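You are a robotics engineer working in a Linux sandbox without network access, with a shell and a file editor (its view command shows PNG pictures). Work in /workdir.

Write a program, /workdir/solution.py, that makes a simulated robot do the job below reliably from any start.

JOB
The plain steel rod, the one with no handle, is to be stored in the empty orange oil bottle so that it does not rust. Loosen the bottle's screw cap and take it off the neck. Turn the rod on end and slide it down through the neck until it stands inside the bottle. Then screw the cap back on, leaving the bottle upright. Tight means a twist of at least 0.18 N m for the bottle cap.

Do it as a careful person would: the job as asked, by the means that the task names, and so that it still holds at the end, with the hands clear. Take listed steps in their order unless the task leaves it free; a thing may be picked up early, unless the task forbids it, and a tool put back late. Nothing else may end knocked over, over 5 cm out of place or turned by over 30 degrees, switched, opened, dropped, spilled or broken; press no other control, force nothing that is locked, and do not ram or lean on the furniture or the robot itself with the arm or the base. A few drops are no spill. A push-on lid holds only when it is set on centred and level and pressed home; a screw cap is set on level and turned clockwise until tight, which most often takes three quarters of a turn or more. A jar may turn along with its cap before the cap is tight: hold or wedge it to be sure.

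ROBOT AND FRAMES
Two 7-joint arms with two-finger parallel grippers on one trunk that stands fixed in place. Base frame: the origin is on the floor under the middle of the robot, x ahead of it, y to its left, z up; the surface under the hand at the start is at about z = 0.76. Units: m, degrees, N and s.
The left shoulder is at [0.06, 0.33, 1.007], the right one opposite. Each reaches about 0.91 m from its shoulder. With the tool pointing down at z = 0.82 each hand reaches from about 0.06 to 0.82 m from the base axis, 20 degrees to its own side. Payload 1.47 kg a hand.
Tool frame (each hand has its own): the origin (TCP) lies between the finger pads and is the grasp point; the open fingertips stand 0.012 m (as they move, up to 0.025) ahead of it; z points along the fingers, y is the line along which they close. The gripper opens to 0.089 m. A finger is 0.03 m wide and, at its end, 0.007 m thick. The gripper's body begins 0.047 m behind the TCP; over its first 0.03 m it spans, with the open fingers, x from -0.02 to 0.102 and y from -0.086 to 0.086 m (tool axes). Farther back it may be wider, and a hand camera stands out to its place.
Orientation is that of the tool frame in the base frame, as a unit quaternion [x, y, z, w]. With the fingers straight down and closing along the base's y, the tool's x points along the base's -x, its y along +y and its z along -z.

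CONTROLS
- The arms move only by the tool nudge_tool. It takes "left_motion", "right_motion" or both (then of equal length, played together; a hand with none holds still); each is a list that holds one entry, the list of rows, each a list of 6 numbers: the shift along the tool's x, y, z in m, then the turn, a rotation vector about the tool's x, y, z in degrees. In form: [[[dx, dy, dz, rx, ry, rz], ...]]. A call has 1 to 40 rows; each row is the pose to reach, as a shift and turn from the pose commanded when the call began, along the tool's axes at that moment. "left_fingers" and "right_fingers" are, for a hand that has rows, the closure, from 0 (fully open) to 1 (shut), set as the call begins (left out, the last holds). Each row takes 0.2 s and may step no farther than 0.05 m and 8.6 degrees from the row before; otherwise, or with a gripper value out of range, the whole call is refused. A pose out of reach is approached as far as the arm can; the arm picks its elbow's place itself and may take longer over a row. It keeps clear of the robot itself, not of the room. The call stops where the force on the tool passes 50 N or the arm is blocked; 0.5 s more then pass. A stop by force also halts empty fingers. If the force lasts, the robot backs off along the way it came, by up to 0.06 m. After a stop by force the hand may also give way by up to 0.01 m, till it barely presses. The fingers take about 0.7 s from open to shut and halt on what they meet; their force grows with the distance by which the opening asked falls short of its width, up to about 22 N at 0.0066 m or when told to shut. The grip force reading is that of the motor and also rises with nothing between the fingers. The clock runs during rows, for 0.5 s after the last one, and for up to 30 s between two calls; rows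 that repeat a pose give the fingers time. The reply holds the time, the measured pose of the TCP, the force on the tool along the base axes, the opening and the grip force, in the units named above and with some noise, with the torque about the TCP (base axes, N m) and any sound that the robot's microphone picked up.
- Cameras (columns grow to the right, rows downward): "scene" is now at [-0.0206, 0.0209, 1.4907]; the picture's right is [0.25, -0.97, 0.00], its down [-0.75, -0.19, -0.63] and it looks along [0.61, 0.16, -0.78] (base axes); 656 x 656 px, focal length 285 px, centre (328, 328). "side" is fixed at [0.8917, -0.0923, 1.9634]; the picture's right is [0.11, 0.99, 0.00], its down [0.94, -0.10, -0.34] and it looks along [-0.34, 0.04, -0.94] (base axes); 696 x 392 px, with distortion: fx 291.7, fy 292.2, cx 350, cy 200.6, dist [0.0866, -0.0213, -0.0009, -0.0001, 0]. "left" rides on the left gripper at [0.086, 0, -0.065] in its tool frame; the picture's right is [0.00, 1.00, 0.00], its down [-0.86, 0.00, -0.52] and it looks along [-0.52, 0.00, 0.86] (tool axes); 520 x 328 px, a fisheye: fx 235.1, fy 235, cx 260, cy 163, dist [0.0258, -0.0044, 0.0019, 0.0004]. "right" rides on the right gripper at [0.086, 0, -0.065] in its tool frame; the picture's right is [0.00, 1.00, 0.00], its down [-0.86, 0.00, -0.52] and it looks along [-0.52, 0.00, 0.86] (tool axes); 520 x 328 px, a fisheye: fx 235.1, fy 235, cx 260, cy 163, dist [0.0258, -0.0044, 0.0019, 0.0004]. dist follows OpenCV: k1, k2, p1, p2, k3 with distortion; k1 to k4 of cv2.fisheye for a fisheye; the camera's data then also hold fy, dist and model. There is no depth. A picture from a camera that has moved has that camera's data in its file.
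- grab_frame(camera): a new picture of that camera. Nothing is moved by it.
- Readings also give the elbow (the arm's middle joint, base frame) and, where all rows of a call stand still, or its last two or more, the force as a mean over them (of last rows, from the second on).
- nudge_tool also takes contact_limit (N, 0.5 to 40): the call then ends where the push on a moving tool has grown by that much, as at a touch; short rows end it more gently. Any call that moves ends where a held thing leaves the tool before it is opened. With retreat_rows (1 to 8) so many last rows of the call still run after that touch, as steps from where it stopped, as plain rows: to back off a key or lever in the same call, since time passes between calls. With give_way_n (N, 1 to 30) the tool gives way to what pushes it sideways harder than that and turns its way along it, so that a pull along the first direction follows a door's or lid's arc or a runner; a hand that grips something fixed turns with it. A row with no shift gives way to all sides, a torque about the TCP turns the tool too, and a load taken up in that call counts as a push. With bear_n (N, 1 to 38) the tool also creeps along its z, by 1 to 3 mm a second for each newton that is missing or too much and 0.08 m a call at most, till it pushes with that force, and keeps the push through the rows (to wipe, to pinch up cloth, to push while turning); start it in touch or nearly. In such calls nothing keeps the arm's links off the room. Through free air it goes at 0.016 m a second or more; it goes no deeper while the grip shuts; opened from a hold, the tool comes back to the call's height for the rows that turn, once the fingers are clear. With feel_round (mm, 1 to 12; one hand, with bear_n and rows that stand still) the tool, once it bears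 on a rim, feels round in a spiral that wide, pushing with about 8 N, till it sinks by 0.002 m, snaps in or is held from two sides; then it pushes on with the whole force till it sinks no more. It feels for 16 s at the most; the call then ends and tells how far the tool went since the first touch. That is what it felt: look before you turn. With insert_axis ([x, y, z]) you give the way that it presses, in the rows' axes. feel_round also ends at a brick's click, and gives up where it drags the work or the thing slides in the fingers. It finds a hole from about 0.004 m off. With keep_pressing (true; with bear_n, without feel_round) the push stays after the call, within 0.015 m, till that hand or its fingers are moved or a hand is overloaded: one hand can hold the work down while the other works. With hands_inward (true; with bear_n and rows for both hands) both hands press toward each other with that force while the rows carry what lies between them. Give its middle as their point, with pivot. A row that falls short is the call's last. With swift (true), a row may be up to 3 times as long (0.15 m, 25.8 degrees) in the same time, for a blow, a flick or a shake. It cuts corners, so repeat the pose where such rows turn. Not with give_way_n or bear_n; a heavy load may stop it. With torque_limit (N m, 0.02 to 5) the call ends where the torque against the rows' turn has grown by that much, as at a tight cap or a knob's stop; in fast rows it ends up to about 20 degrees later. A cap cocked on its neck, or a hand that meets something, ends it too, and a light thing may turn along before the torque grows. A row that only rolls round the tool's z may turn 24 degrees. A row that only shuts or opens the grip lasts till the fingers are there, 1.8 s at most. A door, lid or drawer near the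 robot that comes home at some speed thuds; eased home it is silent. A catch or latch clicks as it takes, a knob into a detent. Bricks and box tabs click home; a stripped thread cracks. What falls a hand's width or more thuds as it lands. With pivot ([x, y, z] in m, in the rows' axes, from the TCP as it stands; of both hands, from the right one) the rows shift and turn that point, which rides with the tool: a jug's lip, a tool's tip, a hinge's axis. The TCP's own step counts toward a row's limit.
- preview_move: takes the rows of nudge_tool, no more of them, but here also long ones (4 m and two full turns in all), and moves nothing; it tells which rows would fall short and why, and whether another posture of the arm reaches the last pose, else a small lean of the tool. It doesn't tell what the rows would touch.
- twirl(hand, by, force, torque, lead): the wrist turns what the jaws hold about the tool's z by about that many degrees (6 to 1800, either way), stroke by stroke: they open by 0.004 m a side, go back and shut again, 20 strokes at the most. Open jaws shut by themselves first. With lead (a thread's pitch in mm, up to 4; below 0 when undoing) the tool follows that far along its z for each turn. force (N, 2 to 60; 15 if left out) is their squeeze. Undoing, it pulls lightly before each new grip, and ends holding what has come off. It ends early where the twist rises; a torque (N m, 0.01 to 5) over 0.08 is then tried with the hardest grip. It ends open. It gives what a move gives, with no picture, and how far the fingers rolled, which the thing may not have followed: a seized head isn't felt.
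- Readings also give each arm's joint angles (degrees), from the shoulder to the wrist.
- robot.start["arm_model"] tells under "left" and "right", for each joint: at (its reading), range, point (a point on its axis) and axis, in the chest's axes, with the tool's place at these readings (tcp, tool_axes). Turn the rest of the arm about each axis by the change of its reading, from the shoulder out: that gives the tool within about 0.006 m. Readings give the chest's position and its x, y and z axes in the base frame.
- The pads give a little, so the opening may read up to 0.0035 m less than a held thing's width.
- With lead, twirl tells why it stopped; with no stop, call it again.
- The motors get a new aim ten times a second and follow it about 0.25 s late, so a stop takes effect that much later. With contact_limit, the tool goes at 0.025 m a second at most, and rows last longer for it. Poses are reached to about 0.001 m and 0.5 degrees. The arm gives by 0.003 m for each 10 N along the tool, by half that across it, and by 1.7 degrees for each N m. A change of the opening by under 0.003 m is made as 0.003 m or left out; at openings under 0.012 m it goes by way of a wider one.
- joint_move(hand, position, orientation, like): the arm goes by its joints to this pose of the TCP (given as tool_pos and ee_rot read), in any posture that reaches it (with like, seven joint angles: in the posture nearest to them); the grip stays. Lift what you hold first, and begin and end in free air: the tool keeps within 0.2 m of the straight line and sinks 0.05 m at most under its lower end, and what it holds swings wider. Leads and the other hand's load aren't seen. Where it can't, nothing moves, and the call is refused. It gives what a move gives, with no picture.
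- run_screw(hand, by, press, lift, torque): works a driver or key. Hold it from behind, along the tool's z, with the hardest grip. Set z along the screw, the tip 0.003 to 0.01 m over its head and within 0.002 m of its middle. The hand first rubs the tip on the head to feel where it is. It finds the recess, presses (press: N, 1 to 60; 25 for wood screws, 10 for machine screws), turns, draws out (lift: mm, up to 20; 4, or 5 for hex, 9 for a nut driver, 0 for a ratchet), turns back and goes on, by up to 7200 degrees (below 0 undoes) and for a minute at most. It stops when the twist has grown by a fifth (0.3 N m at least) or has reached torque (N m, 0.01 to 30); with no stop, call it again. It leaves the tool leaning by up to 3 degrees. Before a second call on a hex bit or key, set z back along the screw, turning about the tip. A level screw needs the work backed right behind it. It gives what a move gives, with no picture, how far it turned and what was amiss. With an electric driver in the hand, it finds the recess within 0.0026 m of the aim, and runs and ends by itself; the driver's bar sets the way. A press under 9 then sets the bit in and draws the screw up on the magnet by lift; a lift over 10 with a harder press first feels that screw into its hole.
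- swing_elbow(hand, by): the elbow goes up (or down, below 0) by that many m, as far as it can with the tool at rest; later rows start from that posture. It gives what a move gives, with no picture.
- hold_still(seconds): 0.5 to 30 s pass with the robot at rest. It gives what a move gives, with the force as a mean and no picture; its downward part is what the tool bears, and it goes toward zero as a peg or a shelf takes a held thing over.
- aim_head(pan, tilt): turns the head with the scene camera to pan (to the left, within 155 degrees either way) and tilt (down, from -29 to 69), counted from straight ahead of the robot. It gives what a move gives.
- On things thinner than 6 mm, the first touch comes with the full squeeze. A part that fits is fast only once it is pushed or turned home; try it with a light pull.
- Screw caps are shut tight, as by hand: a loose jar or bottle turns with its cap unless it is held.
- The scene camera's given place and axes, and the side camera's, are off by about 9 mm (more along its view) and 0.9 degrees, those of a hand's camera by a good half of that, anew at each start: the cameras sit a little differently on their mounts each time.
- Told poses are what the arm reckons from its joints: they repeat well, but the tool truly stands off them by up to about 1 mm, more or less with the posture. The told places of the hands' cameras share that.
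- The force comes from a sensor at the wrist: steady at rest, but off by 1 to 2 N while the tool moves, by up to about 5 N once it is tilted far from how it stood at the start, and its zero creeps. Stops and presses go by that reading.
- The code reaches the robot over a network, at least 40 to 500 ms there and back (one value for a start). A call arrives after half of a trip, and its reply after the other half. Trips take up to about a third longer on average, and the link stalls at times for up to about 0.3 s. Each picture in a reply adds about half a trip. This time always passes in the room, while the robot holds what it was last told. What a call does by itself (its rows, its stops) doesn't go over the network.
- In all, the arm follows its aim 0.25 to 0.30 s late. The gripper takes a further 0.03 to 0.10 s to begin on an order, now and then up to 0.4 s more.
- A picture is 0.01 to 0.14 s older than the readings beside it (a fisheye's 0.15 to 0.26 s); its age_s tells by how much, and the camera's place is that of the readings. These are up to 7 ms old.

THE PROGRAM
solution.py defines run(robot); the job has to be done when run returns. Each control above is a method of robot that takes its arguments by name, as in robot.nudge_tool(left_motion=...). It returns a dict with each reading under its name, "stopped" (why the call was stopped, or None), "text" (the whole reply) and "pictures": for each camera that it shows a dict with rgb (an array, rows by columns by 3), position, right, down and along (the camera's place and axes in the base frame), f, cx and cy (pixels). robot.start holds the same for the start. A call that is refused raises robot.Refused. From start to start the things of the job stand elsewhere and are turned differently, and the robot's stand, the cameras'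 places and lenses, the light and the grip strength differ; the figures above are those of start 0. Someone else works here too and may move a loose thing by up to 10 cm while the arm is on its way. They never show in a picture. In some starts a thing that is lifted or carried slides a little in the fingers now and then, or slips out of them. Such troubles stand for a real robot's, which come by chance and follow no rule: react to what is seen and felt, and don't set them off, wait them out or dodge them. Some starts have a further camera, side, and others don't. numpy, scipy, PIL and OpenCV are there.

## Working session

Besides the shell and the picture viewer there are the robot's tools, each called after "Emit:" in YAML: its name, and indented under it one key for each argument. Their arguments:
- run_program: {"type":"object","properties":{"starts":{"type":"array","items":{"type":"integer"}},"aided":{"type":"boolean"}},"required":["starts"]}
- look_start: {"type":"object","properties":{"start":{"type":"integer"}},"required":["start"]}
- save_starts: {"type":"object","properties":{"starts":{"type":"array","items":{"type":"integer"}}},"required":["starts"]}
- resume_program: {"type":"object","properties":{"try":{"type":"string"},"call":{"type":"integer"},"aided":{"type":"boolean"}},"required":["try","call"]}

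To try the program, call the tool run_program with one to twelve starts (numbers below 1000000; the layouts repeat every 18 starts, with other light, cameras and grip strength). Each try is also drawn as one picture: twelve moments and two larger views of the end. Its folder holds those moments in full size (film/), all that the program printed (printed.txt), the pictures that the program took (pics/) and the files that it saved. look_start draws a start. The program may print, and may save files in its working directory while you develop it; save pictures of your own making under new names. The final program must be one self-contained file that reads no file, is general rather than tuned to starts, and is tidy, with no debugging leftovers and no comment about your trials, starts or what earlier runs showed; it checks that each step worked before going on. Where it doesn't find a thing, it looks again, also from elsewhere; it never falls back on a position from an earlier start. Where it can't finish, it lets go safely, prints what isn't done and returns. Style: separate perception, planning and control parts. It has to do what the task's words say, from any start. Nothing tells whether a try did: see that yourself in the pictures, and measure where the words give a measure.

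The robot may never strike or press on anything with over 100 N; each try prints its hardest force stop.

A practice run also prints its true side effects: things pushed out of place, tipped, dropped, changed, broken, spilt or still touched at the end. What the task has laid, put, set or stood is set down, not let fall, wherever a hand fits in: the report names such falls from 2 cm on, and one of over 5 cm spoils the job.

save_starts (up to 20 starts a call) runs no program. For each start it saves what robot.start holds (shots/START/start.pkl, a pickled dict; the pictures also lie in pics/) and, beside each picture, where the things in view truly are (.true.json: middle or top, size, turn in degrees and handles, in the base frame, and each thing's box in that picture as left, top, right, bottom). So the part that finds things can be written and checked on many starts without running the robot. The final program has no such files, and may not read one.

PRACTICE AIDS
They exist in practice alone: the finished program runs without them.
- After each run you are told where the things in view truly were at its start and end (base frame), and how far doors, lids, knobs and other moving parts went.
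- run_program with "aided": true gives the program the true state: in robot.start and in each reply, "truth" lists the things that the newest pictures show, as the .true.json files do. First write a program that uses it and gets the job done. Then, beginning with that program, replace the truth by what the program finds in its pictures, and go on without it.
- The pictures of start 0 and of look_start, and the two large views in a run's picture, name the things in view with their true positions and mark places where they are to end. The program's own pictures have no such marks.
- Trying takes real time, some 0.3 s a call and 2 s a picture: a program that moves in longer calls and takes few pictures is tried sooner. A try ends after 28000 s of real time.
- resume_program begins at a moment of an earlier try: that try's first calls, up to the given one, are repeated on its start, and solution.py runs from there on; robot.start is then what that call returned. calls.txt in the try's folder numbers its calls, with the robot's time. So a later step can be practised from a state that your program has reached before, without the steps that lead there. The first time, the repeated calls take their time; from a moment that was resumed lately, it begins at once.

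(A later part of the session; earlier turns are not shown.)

```bash
cd /workdir && ls src dev && wc -l src/*.py
```

```text
dev:
e1.py
e2.py
e3.py
e4.py
e5.py
e6.py
e7.py
e8.py
explib.py
kin.py
lg.py
old_job.py
pl.py
pp.py
see.py
stub.py
study.py
t_bot.py
t_cal.py
t_cal2.py
t_cap.py
t_col.py
t_fing.py
t_hang.py
t_m.py
t_plan.py
t_rod.py
t_rodv.py
t_shape.py
t_start.py
t_v.py
wrap.py

src:
a_head.py
b1_view.py
b2_outline.py
b4_rod.py
b5_bench.py
c_plan.py
c_reach.py
d_control.py
d_scout.py
e_job.py
  139 src/a_head.py
  129 src/b1_view.py
  226 src/b2_outline.py
  105 src/b4_rod.py
   31 src/b5_bench.py
  203 src/c_plan.py
  120 src/c_reach.py
  172 src/d_control.py
  136 src/d_scout.py
  377 src/e_job.py
 1638 total
```

```bash
cd /workdir && cat src/a_head.py src/e_job.py
```

```text
"""Store the plain steel rod in the orange oil bottle.

The left hand works from above: it turns the bottle to where it can be held, takes the cap off and screws it
back on. The right hand works level: it holds the bottle, and it turns the rod on end and lowers it in.

A hand's pose is written (x, y, z, heading, pitch) in m and degrees, with the line of its fingers level:
pitch 90 is straight down with the camera toward the heading, pitch 0 is level with the camera on top.
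"""
from contextlib import suppress
from dataclasses import dataclass, replace
from itertools import combinations

import cv2
import numpy as np
from numpy.lib.stride_tricks import sliding_window_view
from scipy import ndimage
from scipy.optimize import least_squares
from scipy.spatial.transform import Rotation

UP = np.array([0.0, 0.0, 1.0])

# The robot and the bench (m).
TABLE = 0.76
FULL_OPENING = 0.0887
FINGER_HALF_WIDTH = 0.015
FINGERTIP = 0.025           # ahead of the TCP, with the fingers nearly shut
HEAD_PIVOT = np.array([-0.1, 0.0, 1.53])
HOME_POSTURE = (75, -45, -50, 120, -35, 95, -80)    # degrees, roughly
WORK_AREA = np.array([0.38, 0.0, TABLE])

# The things of the job (m); heights count from the table.
BODY_HALF = (0.062, 0.0375)
BODY_HEIGHT = 0.145
NECK_FOOT = 0.1896
RIM_HEIGHT = 0.2108
NECK_RADIUS = 0.0139
MOUTH_RADIUS = 0.0114
CAP_RADIUS = 0.0175
CAP_HEIGHT = 0.0196
CAP_TOP = 0.214
CAP_SEAT = 0.0038           # the middle of the cap under the rim, where its thread begins
ROD_LENGTH = 0.173
ROD_RADIUS = 0.0045

# How they are held (m).
HOLD_HEIGHT = 0.125         # of the right hand on the bottle
HOLD_SHORT = 0.037          # its TCP stays this far short of the bottle's axis
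CAP_GRIP = 0.007            # the left TCP over the cap's top
CAP_AHEAD = CAP_GRIP + CAP_HEIGHT / 2
ROD_BITE = 0.02             # how much of the rod's end lies between the fingers
ROD_AHEAD = 0.021           # where the held rod crosses the tool's z
ROD_HANG = FINGER_HALF_WIDTH + ROD_LENGTH - ROD_BITE
BODY_WIDTHS = (0.068, 0.079)
NECK_WIDTHS = (0.023, 0.038)
CAP_WIDTHS = (0.031, 0.038)
ROD_WIDTHS = (0.004, 0.013)


class Failure(Exception):
    """A step that could not be done."""


class NoWay(Failure):
    """A place that a hand can't get to."""


def unit(heading):
    """The level unit vector with this heading."""
    a = np.radians(heading)
    return np.stack([np.cos(a), np.sin(a), np.zeros_like(a)], -1)


def heading_of(vector):
    return float(np.degrees(np.arctan2(vector[1], vector[0])))


def wrap(angle, period=360.0):
    return (angle + period / 2) % period - period / 2


def about_up(heading):
    return Rotation.from_euler("z", heading, degrees=True).as_matrix()


def turn_up_to(direction):
    """The least turn that takes the z axis to this direction."""
    return Rotation.align_vectors([direction], [UP])[0].as_matrix()


def pose(position, heading, pitch=90.0):
    return np.array([*position, heading, pitch], float)


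def on_table(point):
    return np.array([point[0], point[1], TABLE])


def shifted(hand_pose, by):
    return hand_pose + np.r_[by, 0.0, 0.0]


def tool_axes(hand_pose):
    """The tool's x, y and z axes as columns, for one pose or many."""
    ahead, pitch = unit(hand_pose[..., 3]), np.radians(hand_pose[..., 4])[..., None]
    z = ahead * np.cos(pitch) - UP * np.sin(pitch)
    x = ahead * np.sin(pitch) + UP * np.cos(pitch)
    return np.stack([x, np.cross(z, x), z], -1)


@dataclass
class Bottle:
    foot: np.ndarray    # the middle of its base
    heading: float      # of its long side

    def distance(self, points):
        """The level distance of points from its body."""
        local = np.abs((points - self.foot) @ about_up(self.heading))[..., :2] - BODY_HALF
        return np.linalg.norm(np.maximum(local, 0), axis=-1)


@dataclass
class Cap:
    middle: np.ndarray
    top: np.ndarray     # the outward normal of its closed end


@dataclass
class Rod:
    ends: np.ndarray    # of its axis, the thick one first

    @property
    def points(self):
        return np.linspace(*self.ends, 9)

    def is_near(self, other, along, across):
        """Whether the other's ends lie within these distances of this one's, whichever way round."""
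        turn = about_up(heading_of(self.ends[0] - self.ends[1]))
        return any((np.abs((ends - self.ends) @ turn)[:, :2] < [along, across]).all() for ends in (other.ends, other.ends[::-1]))


# ----------------------------------------------------------------------------------------------------------------
# Control: the job
# ----------------------------------------------------------------------------------------------------------------

TIGHT_TORQUE = 0.3          # N m, well over what counts as tight and within what the fingers can pass on
TOP_OPENING = 0.06
ROD_OPENING = 0.036


class Job:
    """The job's steps. Each begins by looking how things stand, so that it can be tried again after a mishap."""

    def __init__(self, robot):
        self.world = World(rod_spot=WORK_AREA - [0.02, 0.2, 0.0])
        self.body = Body(robot, self.world)
        self.scout = Scout(self.body, self.world)
        self.left, self.right = self.body.hands
        self.own_shift, self.own_turn = np.zeros(3), 0.0    # by which the robot has moved the bottle
        self.tight_height = None                            # of the cap's top before it was loosened

    # The steps.

    def open_bottle(self):
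        if self.is_capped():
            self.hold_bottle()
            self.tight_height = self.tight_height or cap_height(self.right.look(), self.world.bottle)
            self.take_cap_off()
            self.release_bottle()
            if self.is_capped():
                raise Failure("the cap is still on the neck")

    def store_rod(self):
        if not self.world.rod_inside:
            before = self.scout.watch_neck()
            self.take_rod()
            self.lower_rod(self.aim_rod(before), before)

    def close_bottle(self):
        self.body.go_home(self.right)
        if self.is_capped():
            self.hold_bottle()
        else:
            cap = self.ready_cap()
            self.hold_bottle()
            self.take_cap(cap, [cap_grip(cap.middle, heading) for heading in HEADINGS])
            self.seat_cap()
        self.tighten_cap()
        self.release_bottle()

    def put_bottle_back(self):
        if np.linalg.norm(self.own_shift) > 0.01 or abs(self.own_turn) > 10:
            self.body.go_home(self.right)
            self.scout.measure_bottle()
            self.move_bottle(-self.own_shift, -self.own_turn)

    def clear_hands(self):
        for hand in self.body.hands:
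            self.body.go_home(hand)

    def let_go(self):
        """Set down what the hands carry, open them and draw them back."""
        world, left, right = self.world, self.left, self.right
        for hand in self.body.hands:
            hand.call("hold_still", seconds=1.0)
        if left.load:
            world.cap_spot = on_table(left.position)
            if left.holds(CAP_WIDTHS):
                left.glide([backed(left.pose, 0.03)], 0.01)
                self.set_cap_down()
        if right.load:
            world.rod_spot = on_table(right.position)
            if right.holds(ROD_WIDTHS):
                self.lay_rod_down()
        for hand in self.body.hands:
            hand.open(max(hand.opening + 0.015, ROD_OPENING))
            hand.glide([shifted(hand.pose, UP * 0.004), shifted(backed(hand.pose, 0.08), UP * 0.004)], 0.02)
        self.clear_hands()

    # The bottle.

    def is_capped(self):
        """Whether the cap is on the neck: by sight, and also by touch where that is not as expected."""
        view = self.scout.measure_bottle()
        if (find_mouth(view, self.world.bottle) is None) != self.world.capped:
            self.grip_top()
            self.world.capped = self.left.holds(CAP_WIDTHS)
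            self.release_top()
        return self.world.capped

    def grip_top(self, shift=np.zeros(3), turn=0.0):
        """Grip the cap or the bare neck from above, in a posture that can then shift and turn so much."""
        left, world = self.left, self.world
        grips = [top_grip(world.bottle, heading) for heading in HEADINGS]
        left.open(TOP_OPENING)
        path = self.body.travel(left, [[backed(grip, 0.04), grip, turned(shifted(grip, shift), turn)] for grip in grips], "bottle")
        self.scout.confirm_bottle(left.look())
        grip = top_grip(world.bottle, path[0][3])
        left.move(backed(grip, 0.035))
        if left.feel(grip, step=0.005):
            raise Failure("a finger met the top of the bottle")
        left.shut()
        if not left.holds(NECK_WIDTHS):
            raise Failure("the fingers missed the bottle's neck")

    def release_top(self):
        self.left.open(TOP_OPENING)
        self.left.move(backed(self.left.pose, 0.08))

    def move_bottle(self, shift, turn):
        """Lift the bottle by its top just off the table, shift and turn it, and set it down."""
        left = self.left
        self.grip_top(shift, turn)
        start = left.pose
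        goal = turned(shifted(start, shift), turn)
        try:
            left.move(backed(start, 0.004), backed(goal, 0.004), step=0.015)
            left.feel(backed(goal, -0.001), 3)
        finally:
            self.own_shift += on_table(left.position) - on_table(start)
            self.own_turn += wrap(left.pose[3] - start[3])
        self.world.bottle = Bottle(self.world.bottle.foot + shift, self.world.bottle.heading + turn)
        self.release_top()
        self.scout.measure_bottle()

    def make_room(self, points):
        """Move the bottle away from a thing that lies too close to it to be taken."""
        self.scout.measure_bottle()
        shift = shift_aside(self.world.bottle, self.world.bench, points)
        if np.linalg.norm(shift) < 0.01:
            raise NoWay("it lies where the hand can't get at it")
        self.move_bottle(shift, 0.0)

    def hold_bottle(self):
        """Hold the bottle's body with the right hand, having turned the bottle to suit that hand if need be."""
        right, world = self.right, self.world
        right.open()
        turn = turn_for_hold(self.body.scene(right), world.bottle)
        if turn is None:
            raise NoWay("the right hand can't get round the bottle")
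        if turn:
            self.move_bottle(np.zeros(3), turn)
        grip = side_grip(world.bottle)
        self.body.travel(right, [[backed(grip, 0.1), grip]], "bottle")
        for back in (0.045, 0.0):
            self.scout.confirm_bottle(right.look())
            right.move(backed(side_grip(world.bottle), back), step=0.012)
        right.open(BODY_WIDTHS[1])
        right.shut()
        if not right.holds(BODY_WIDTHS):
            raise Failure("the fingers missed the bottle's body")

    def release_bottle(self):
        self.right.open()
        self.right.move(backed(self.right.pose, 0.1), step=0.02)

    # The cap.

    def take_cap_off(self):
        """Unscrew the cap of the held bottle, and set it on the bench."""
        left = self.left
        self.grip_top()
        left.call("twirl", hand=left.name, by=-900, lead=-3, force=20, torque=1.0)
        left.shut()
        self.world.cap_spot = self.world.bottle.foot
        if left.feel(backed(left.pose, 0.025), 6, 0.004) or not left.holds(CAP_WIDTHS):
            raise Failure("the cap did not come away")
        left.load, self.world.capped = CAP_LOAD, False
        left.move(backed(left.pose, 0.015), step=0.01)
        self.set_cap_down()

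    def set_cap_down(self, pitch=90.0, headings=HEADINGS):
        """Set the held cap on a bare spot, with the hand at this pitch and one of these headings."""
        left, world = self.left, self.world
        spot = parking_spot(world.bottle, world.bench, world.rod)
        lows = [backed(pose(spot + UP * CAP_HEIGHT / 2, heading, pitch), CAP_AHEAD) for heading in headings]
        _, low = self.body.travel(left, [[shifted(low, UP * 0.045), low] for low in lows], "table")
        left.feel(shifted(low, -UP * 0.005), 3, 0.004)
        left.open(TOP_OPENING)
        world.cap_spot = spot
        left.move(shifted(backed(left.pose, 0.05), UP * 0.02))

    def take_cap(self, cap, grips):
        """Pick up the loose cap with one of these grips."""
        left, world = self.left, self.world
        left.open(TOP_OPENING)
        _, grip = self.body.travel(left, [[backed(grip, 0.05), grip] for grip in grips], "table")
        seen = find_cap(left.look(), world.cap_spot, 0.05, world.bottle)
        if seen is None or np.linalg.norm(seen.middle - cap.middle) > 0.008:
            raise Failure("the cap is not where it lay")
        grip = shifted(grip, on_table(seen.middle) - on_table(cap.middle))
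        left.move(backed(grip, 0.035))
        if left.feel(grip, 3, 0.004) and np.linalg.norm(left.position - grip[:3]) > 0.005:
            raise Failure("a finger met something on its way round the cap")
        left.shut()
        if not left.holds(CAP_WIDTHS):
            raise Failure("the fingers missed the cap")
        left.load = CAP_LOAD
        left.move(shifted(left.pose, UP * 0.04), step=0.01)

    def ready_cap(self):
        """Get the cap to stand upright on the bench, where it can be taken while the bottle is held. Gives it."""
        world = self.world
        for _ in range(6):
            cap = self.scout.measure_cap()
            if is_handy(cap, world.bottle):
                return cap
            away = heading_of(parking_spot(world.bottle, world.bench, world.rod) - world.bottle.foot)
            for grips, pitch, headings in cap_moves(cap, away):
                with suppress(NoWay):
                    self.take_cap(cap, grips)
                if self.left.load:
                    self.set_cap_down(pitch, headings)
                    break
            else:
                self.make_room(cap.middle[None])
        raise Failure("the cap can't be stood upright")

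    def seat_cap(self):
        """Set the held cap level on the neck of the held bottle, and let go of it there."""
        left, world = self.left, self.world
        grips = [top_grip(world.bottle, heading) for heading in HEADINGS]
        path = self.body.travel(left, [[backed(grip, 0.06), grip] for grip in grips], "bottle")
        view = left.look()
        self.scout.confirm_bottle(view)
        held, mouth = fit_held_cap(view, left.position, left.axes), find_mouth(view, world.bottle)
        if held is None or abs(held.middle[0]) > 0.007 or abs(held.top[0]) > 0.15:
            raise Failure("the cap sits askew in the fingers")
        if mouth is None:
            raise Failure("the bottle's mouth is not clear")
        seated = pose(mouth - UP * CAP_SEAT - left.axes @ held.middle, path[0][3])
        left.move(backed(seated, 0.02), step=0.01)
        left.feel(backed(seated, -0.002), 4, 0.002)
        if left.position[2] > seated[2] + 0.006 and left.holds(CAP_WIDTHS):
            left.nudge(np.zeros((10, 6)), bear_n=6, feel_round=4)
        if left.position[2] > seated[2] + 0.006 or not left.holds(CAP_WIDTHS):
            raise Failure("the cap did not go onto the neck")
        world.capped = True
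        self.release_top()

    def tighten_cap(self):
        """Screw down the cap that sits on the held bottle, and see that it ends as low as it sat at first."""
        left = self.left
        self.grip_top(turn=-330)
        for _ in range(3):
            rolls = np.outer(np.linspace(4, 110, 27), [0, 0, 0, 0, 0, 1])
            if left.nudge(rolls, bear_n=5, torque_limit=0.2)["stopped"]:
                break
        reply = left.call("twirl", hand=left.name, by=540, lead=3, force=20, torque=TIGHT_TORQUE)
        self.release_top()
        height = cap_height(self.right.look(), self.world.bottle)
        if height is None or abs(height - (self.tight_height or CAP_TOP)) > 0.0015:
            self.take_cap_off()
            raise Failure("the cap did not run down its thread")
        if "rose to the torque" not in reply["text"]:
            raise Failure("the cap did not come tight")

    # The rod.

    def reach_over_rod(self):
        """Bring the right hand over the end by which to take the rod, and measure the rod. Gives that end."""
        right, world = self.right, self.world
        self.scout.search_rod()
        for _ in range(4):
            rod = world.rod
            end = best_rod_end(self.body.scene(right), rod, world.bench)
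            if end is None:
                self.body.go_home(right)
                self.make_room(rod.points)
                raise NoWay("the rod lay where it could not be taken")
            grip = rod_grip(rod, end)
            over = shifted(backed(grip, 0.12), -unit(grip[3]) * 0.055)
            self.body.travel(right, [[over, backed(grip, 0.08), grip]], "table")
            seen = find_rod(right.look(), world.rod_spot, 0.13)
            if seen is None:
                self.scout.search_rod()
                continue
            world.rod, world.rod_spot = seen, on_table(seen.ends.mean(0))
            if rod.is_near(seen, 0.03, 0.015):
                return int(np.linalg.norm(seen.ends - rod.ends[end], axis=1).argmin())
        raise Failure("the rod can't be made out")

    def take_rod(self):
        right, world = self.right, self.world
        right.open(ROD_OPENING)
        end = self.reach_over_rod()
        grip = rod_grip(world.rod, end)
        right.move(backed(grip, 0.08), backed(grip, 0.035))
        seen = find_rod(right.look(), world.rod_spot, 0.04)
        if seen is None or not world.rod.is_near(seen, 0.025, 0.008):
            raise Failure("the rod is not where it lay")
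        if right.feel(backed(grip, -0.004), 3) and right.position[2] > grip[2] + 0.004:
            raise Failure("a finger met something on its way round the rod")
        right.move(backed(right.pose, 0.0006))
        right.shut()
        if not right.holds(ROD_WIDTHS):
            raise Failure("the fingers missed the rod")
        right.load = ROD_LOAD
        right.move(backed(right.pose, 0.06), step=0.01)

    def lay_rod_down(self):
        """Lay the held rod back where it was taken from."""
        right, rod = self.right, self.world.rod
        grips = [rod_grip(rod, end) for end in (0, 1)]
        right.glide([shifted(right.pose, UP * 0.04)], 0.015)
        _, grip = self.body.travel(right, [[backed(grip, 0.06), grip] for grip in grips], "table")
        right.feel(backed(grip, -0.002), 3, 0.004)
        self.world.rod_spot = on_table(rod.ends.mean(0))

    def bottle_shift(self, view, before):
        """How far the head sees the bottle to have moved between two views."""
        now, then = (refind_bottle(one, self.world.bottle, False) for one in (view, before))
        if now is None or then is None:
            raise Failure("the head has lost sight of the bottle")
        return now.foot - then.foot

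    def aim_rod(self, before):
        """Hang the rod over the bottle, in line with its mouth. Gives the rod's downward direction."""
        right, world = self.right, self.world
        known = world.bottle
        self.body.travel(right, insertions(known), "bottle")
        for _ in range(4):
            view = View(self.body.head_picture(), before.mount)
            world.bottle = Bottle(known.foot + self.bottle_shift(view, before), known.heading)
            ahead = unit(right.pose[3])
            hanging = find_hanging_rod(view, before, right.position + right.axes[:, 2] * ROD_AHEAD, ahead, ROD_HANG)
            if hanging is None or not right.holds(ROD_WIDTHS):
                raise Failure("the rod is not seen hanging from the fingers")
            grip, down = hanging
            rim = world.bottle.foot + UP * RIM_HEIGHT
            miss = rim - grip - down * (rim[2] - grip[2]) / down[2]
            lean = np.degrees(np.arcsin(down @ ahead))
            if np.linalg.norm(miss) < 0.002 and abs(lean) < 4:
                return down
            if abs(lean) < 4:
                right.move(shifted(right.pose, miss), step=0.015)
            else:
                right.move(shifted(right.pose, on_table(rim) - on_table(grip)) + [0, 0, 0, 0, lean], step=0.015)
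        raise Failure("the rod can't be brought in line with the mouth")

    def lower_rod(self, down, before):
        """Slide the rod down through the neck until the fingers are at the rim, and let it go."""
        right, world = self.right, self.world
        start = right.pose
        depth = (TABLE + RIM_HEIGHT + FINGER_HALF_WIDTH + 0.0015 - start[2]) / down[2]
        aimed = View(self.body.head_picture(), before.mount)
        if right.feel(shifted(start, down * (depth - ROD_HANG + 0.045)), 3):
            raise Failure("the rod did not go into the mouth")
        if np.linalg.norm(self.bottle_shift(View(self.body.head_picture(), before.mount), aimed)) > 0.008:
            right.move(start, step=0.01)
            raise Failure("the bottle has moved from under the rod")
        right.load, world.rod_inside = [], True
        right.feel(shifted(start, down * depth), 3, 0.005)
        right.open(ROD_OPENING)
        right.move(shifted(right.pose, UP * 0.02), shifted(backed(right.pose, 0.08), UP * 0.03))


def run(robot):
    job = Job(robot)
    steps = [("find the things", job.scout.survey, 2), ("take the cap off", job.open_bottle, 6),
             ("put the rod in", job.store_rod, 10), ("screw the cap back on", job.close_bottle, 10),
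             ("put the bottle back as it stood", job.put_bottle_back, 3), ("clear the hands", job.clear_hands, 2)]
    for number, (name, step, tries) in enumerate(steps):
        for _ in range(tries):
            try:
                step()
                break
            except (Failure, robot.Refused) as trouble:
                print(f"While trying to {name}: {trouble}.")
                try:
                    job.let_go()
                except (Failure, robot.Refused) as trouble:
                    print(f"While letting go: {trouble}.")
        else:
            print("Not done:", "; ".join(name for name, _, _ in steps[number:]))
            return
    print("The rod is in the bottle, and the cap is tight.")
```

```bash
cd /workdir && cat src/d_control.py src/d_scout.py
```

```text
# ----------------------------------------------------------------------------------------------------------------
# Control: the robot
# ----------------------------------------------------------------------------------------------------------------

class Hand:
    """One arm with its gripper. All hands share one dict of the robot's newest readings."""

    def __init__(self, robot, readings, name):
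        self.robot, self.readings, self.name = robot, readings, name
        self.arm = Arm(robot.start, name)
        self.mount = np.zeros(6)            # how its camera sits off the told place
        self.load = []                      # spheres that cover what it holds

    def read(self, what):
        return np.array(self.readings[f"{self.name}_{what}"], float)

    @property
    def position(self):
        return self.read("tool_pos")

    @property
    def axes(self):
        return Rotation.from_quat(self.read("ee_rot")).as_matrix()

    @property
    def pose(self):
        x, y, z = self.axes.T
        return pose(self.position, heading_of([-y[1], y[0]]), np.degrees(np.arctan2(-z[2], x[2])))

    @property
    def joints(self):
        return np.radians(self.read("joint angles"))

    @property
    def opening(self):
        return float(self.read("width"))

    def call(self, control, **arguments):
        reply = getattr(self.robot, control)(**arguments)
        self.readings.update(reply)
        return reply

    def nudge(self, rows, opening=None, **options):
        options[f"{self.name}_motion"] = [np.asarray(rows, float).tolist()]
        if opening is not None:
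            options[f"{self.name}_fingers"] = float(np.clip(1 - opening / FULL_OPENING, 0, 1))
        return self.call("nudge_tool", **options)

    def rows_to(self, poses):
        position, axes = self.position, self.axes
        turns = Rotation.from_matrix(axes.T @ tool_axes(poses)).as_rotvec(degrees=True)
        return np.hstack([(poses[:, :3] - position) @ axes, turns])

    def glide(self, waypoints, step=0.035, **options):
        """Go along the waypoints, at most step a row, easing in and out. Gives why it was stopped, or None."""
        waypoints = np.array(waypoints, float)
        waypoints[:, 3] += 360 * np.round((self.pose[3] - waypoints[0, 3]) / 360)
        waypoints = np.vstack([self.pose, waypoints])
        run = np.r_[0, np.cumsum(leg_lengths(waypoints) + 1e-9)]
        calls = int(np.ceil(run[-1] / min(0.8, 24 * step)))
        for begin, end in zip(*[np.linspace(0, run[-1], calls + 1)[k:] for k in (0, 1)]):
            count = int(np.ceil(1.5 * (end - begin) / step))
            share = np.linspace(0, 1, count + 1)[1:]
            at = np.r_[begin + (end - begin) * share ** 2 * (3 - 2 * share), end]
            poses = np.column_stack([np.interp(at, run, column) for column in waypoints.T])
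            stopped = self.nudge(self.rows_to(poses), **options)["stopped"]
            if stopped:
                return stopped
        return None

    def move(self, *waypoints, step=0.035):
        """Go along the waypoints through free air, and make sure of having arrived."""
        stopped = self.glide(waypoints, step)
        off = np.linalg.norm(self.position - waypoints[-1][:3])
        if not stopped and 0.001 < off < 0.02:
            stopped = self.glide(waypoints[-1:], step)
            off = np.linalg.norm(self.position - waypoints[-1][:3])
        if stopped and "left the tool" in stopped:
            raise Failure(f"what the {self.name} hand held has slipped out")
        if stopped or off > 0.004:
            raise Failure(f"the {self.name} hand did not get where it was sent ({stopped or 'out of reach'})")

    def feel(self, goal, force=4.0, step=0.003):
        """Go slowly toward the goal. True where a touch ended the move."""
        return self.glide([goal], step, contact_limit=force) is not None

    def open(self, opening=FULL_OPENING):
        self.nudge(np.zeros((1, 6)), opening)
        self.load = []

    def shut(self):
        self.nudge(np.zeros((2, 6)), 0.0)

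    def holds(self, widths):
        return widths[0] < self.opening < widths[1] and self.read("grip_force") > 8

    def look(self):
        self.call("hold_still", seconds=0.5)
        return View(self.call("grab_frame", camera=self.name)["pictures"][self.name], self.mount)


@dataclass
class World:
    """What is known of the things."""
    bench: Bench = None
    bottle: Bottle = None
    capped: bool = True
    cap_spot: np.ndarray = None     # where the loose cap was last known
    rod: Rod = None                 # as it was last seen lying
    rod_spot: np.ndarray = None     # where it was last known
    rod_inside: bool = False


class Body:
    """Both arms and the head, and their moves through free air."""

    def __init__(self, robot, world):
        self.robot, self.world = robot, world
        readings = dict(robot.start)
        self.left, self.right = self.hands = [Hand(robot, readings, name) for name in ("left", "right")]

    def scene(self, hand):
        other = self.right if hand is self.left else self.left
        centres, radii = other.arm.spheres(other.joints[None], other.opening, other.load)
        return Scene(hand.arm, hand.joints, hand.pose, hand.opening, hand.load, trunk_capsules([hand.arm, other.arm]),
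                     [capsule(centre, centre, radius) for centre, radius in zip(centres[0], radii)], self.world.bottle)

    def travel(self, hand, paths, at_work=None):
        """Go to the start of one of the paths, from which the arm can go on along it. Gives that path."""
        route = plan_route(self.scene(hand), paths, at_work)
        if route is None:
            raise NoWay(f"the {hand.name} hand has no free way")
        hand.move(*route.waypoints, step=0.022 if hand.load else 0.035)
        return paths[route.path]

    def home(self, hand):
        """The hand's resting pose, on its own side and away from the bottle."""
        side = 1 if hand is self.left else -1
        aside = max(0.42, side * self.world.bottle.foot[1] + 0.24) if self.world.bottle else 0.42
        return pose([0.38, side * aside, TABLE + 0.33], 180 + side * 80)

    def go_home(self, hand):
        """Go to the resting pose, and take a roomy posture there."""
        home = self.home(hand)
        try:
            self.travel(hand, [[pose(home[:3], heading)] for heading in (home[3], hand.pose[3])])
        except NoWay:
            self.travel(hand, [[pose(home[:3], heading, pitch)] for heading in HEADINGS[::2] for pitch in (0, 45, 90)])
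        like = hand.arm.solve(np.radians(HOME_POSTURE), home)
        if np.abs(like - hand.joints).max() > 0.2:
            hand.call("joint_move", hand=hand.name, position=home[:3].tolist(), like=np.degrees(like).tolist(),
                      orientation=Rotation.from_matrix(tool_axes(home)).as_quat().tolist())

    def look_from(self, hand, poses):
        """The hand's view from one of these poses, or None where it can get to none of them."""
        try:
            self.travel(hand, [[one] for one in poses])
        except NoWay:
            return None
        return hand.look()

    def look_down(self, hand, point):
        return self.look_from(hand, [pose(point, heading) for heading in (hand.pose[3], *HEADINGS[::2])])

    def aim_head(self, point):
        direction = point - HEAD_PIVOT
        self.robot.aim_head(pan=heading_of(direction),
                            tilt=float(np.degrees(np.arctan2(-direction[2], np.hypot(*direction[:2])))))

    def head_picture(self):
        return self.robot.grab_frame(camera="scene")["pictures"]["scene"]

# ----------------------------------------------------------------------------------------------------------------
# Control: taking the cameras to the things
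# ----------------------------------------------------------------------------------------------------------------

# Poses from which a hand's camera is calibrated: shift (ahead, outward, up) and outward turn from home, and pitch.
CALIBRATION_POSES = ((-0.02, 0.0, -0.03, 0, 90), (-0.02, 0.0, -0.19, 0, 90), (0.02, -0.06, -0.03, -70, 110),
                     (0.02, -0.04, -0.01, 90, 70), (-0.02, -0.06, 0.0, 20, 65))
SEARCH_SPOTS = [on_table([x, y]) for x in (0.34, 0.5) for y in (-0.42, -0.2, 0.02, 0.24, 0.46)]


def spots_round(point):
    """Where to look for a thing that was last known at this point: there first, then ever farther off."""
    ring = [point + unit(heading) * 0.14 for heading in (90.0, 270.0, 0.0)]
    return [point, *ring, *sorted(SEARCH_SPOTS, key=lambda spot: np.linalg.norm(spot - point))]


class Scout:
    """Looks for the things, measures them, and keeps the world up to date."""

    def __init__(self, body, world):
        self.body, self.world = body, world
        self.left, self.right = body.hands

    def survey(self):
        """Find the bottle, calibrate the hands' cameras, and map the bench."""
        for hand in self.body.hands:
            self.body.go_home(hand)
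        self.search_bottle()
        views = self.calibrate_camera(self.left) + self.calibrate_camera(self.right)
        views += [self.search_rod(), self.measure_bottle()]
        self.world.bench = Bench(views, self.world.bottle)

    def calibrate_camera(self, hand):
        """Set the mount of the hand's camera. Gives the views taken for it."""
        home = self.body.home(hand)
        side = np.sign(home[1])
        for shift in ([0.0, 0.0, 0.0], [0.02, -0.05 * side, 0.0]):
            poses = [pose(home[:3] + shift + [ahead, side * outward, up], home[3] + side * turn, pitch)
                     for ahead, outward, up, turn, pitch in CALIBRATION_POSES]
            pictures = [view.picture for view in (self.body.look_from(hand, [one]) for one in poses) if view]
            mount = calibrate(pictures) if len(pictures) > 2 else None
            if mount is not None:
                hand.mount = mount
                break
        return [View(picture, hand.mount) for picture in pictures]

    def bottle_views(self):
        for aside in (0.0, 0.25, -0.25):
            self.body.aim_head(WORK_AREA + [0.0, aside, 0.1])
            yield View(self.body.head_picture())
        for hand, side in zip(self.body.hands, (1, -1)):
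            yield self.body.look_from(hand, [pose([0.36, 0.2 * side, TABLE + 0.36], 180 - 60 * side)])

    def search_bottle(self):
        """Find the bottle roughly, wherever it stands."""
        for view in self.bottle_views():
            bottle = view and find_bottle(view, WORK_AREA, (0.25, 0.45), self.world.capped)
            if bottle:
                self.world.bottle = bottle
                return
        raise Failure("the bottle is not seen standing on the bench")

    def measure_bottle(self):
        """Measure the bottle from straight above it. Gives that view."""
        world = self.world
        for height in (0.09, 0.09, 0.13, 0.09, 0.13):
            view = self.body.look_down(self.left, world.bottle.foot + UP * (CAP_TOP + height))
            seen = view and refind_bottle(view, world.bottle, world.capped)
            if seen is None:
                self.body.go_home(self.left)
                self.search_bottle()
                continue
            off, world.bottle = np.linalg.norm(seen.foot - world.bottle.foot), seen
            if off < 0.03:
                return view
        raise Failure("the bottle can't be made out from above")

    def confirm_bottle(self, view):
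        """Make sure from this view that the bottle still stands where it did."""
        known = self.world.bottle
        seen = refind_bottle(view, known, self.world.capped)
        self.world.bottle = seen or known
        if seen is None or np.linalg.norm(seen.foot - known.foot) > 0.008 or abs(wrap(seen.heading - known.heading, 180)) > 6:
            raise Failure("the bottle is not where it stood")

    def watch_neck(self):
        """Fix the head on the open bottle's neck. Gives its view, aligned on the bottle, with both hands away."""
        self.measure_bottle()
        for hand in self.body.hands:
            self.body.go_home(hand)
        self.body.aim_head(self.world.bottle.foot + UP * RIM_HEIGHT)
        picture = self.body.head_picture()
        mount = align(picture, self.world.bottle)
        if mount is None:
            raise Failure("the head doesn't see the bottle where the hand did")
        return View(picture, mount)

    def search_rod(self):
        """Find the lying rod, wherever it is. Gives the view that shows it."""
        world = self.world
        for spot in spots_round(world.rod_spot):
            view = self.body.look_from(self.right, [pose(spot + UP * 0.29, heading) for heading in (150, 180, 210)])
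            rod = view and find_rod(view, spot, 0.22)
            if rod:
                world.rod, world.rod_spot = rod, on_table(rod.ends.mean(0))
                return view
        raise Failure("the rod is not seen on the bench")

    def search_cap(self):
        """Find the loose cap roughly, wherever it is."""
        world = self.world
        for spot in spots_round(world.cap_spot):
            view = self.body.look_down(self.left, spot + UP * 0.27)
            cap = view and find_cap(view, spot, 0.35, world.bottle)
            if cap:
                return cap
        raise Failure("the cap is not seen on the bench")

    def measure_cap(self):
        """The loose cap and how it lies, seen from nearby: if it lies on its side, along its axis."""
        cap = Cap(self.world.cap_spot + UP * CAP_HEIGHT / 2, UP)
        for _ in range(5):
            self.world.cap_spot = on_table(cap.middle)
            on_side = abs(cap.top[2]) < 0.5
            headings = heading_of(cap.top) + np.array([0, 180]) if on_side else HEADINGS
            for height in (0.1, 0.24):
                poses = [backed(pose(cap.middle, heading, 105 if on_side else 90), height) for heading in headings]
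                view = self.body.look_from(self.left, poses)
                seen = view and find_cap(view, self.world.cap_spot, 0.15, self.world.bottle)
                if seen:
                    break
            if seen and np.linalg.norm(seen.middle - cap.middle) < 0.02 and abs(seen.top @ cap.top) > 0.9:
                return seen
            cap = seen or self.search_cap()
        raise Failure("the cap can't be made out")
```

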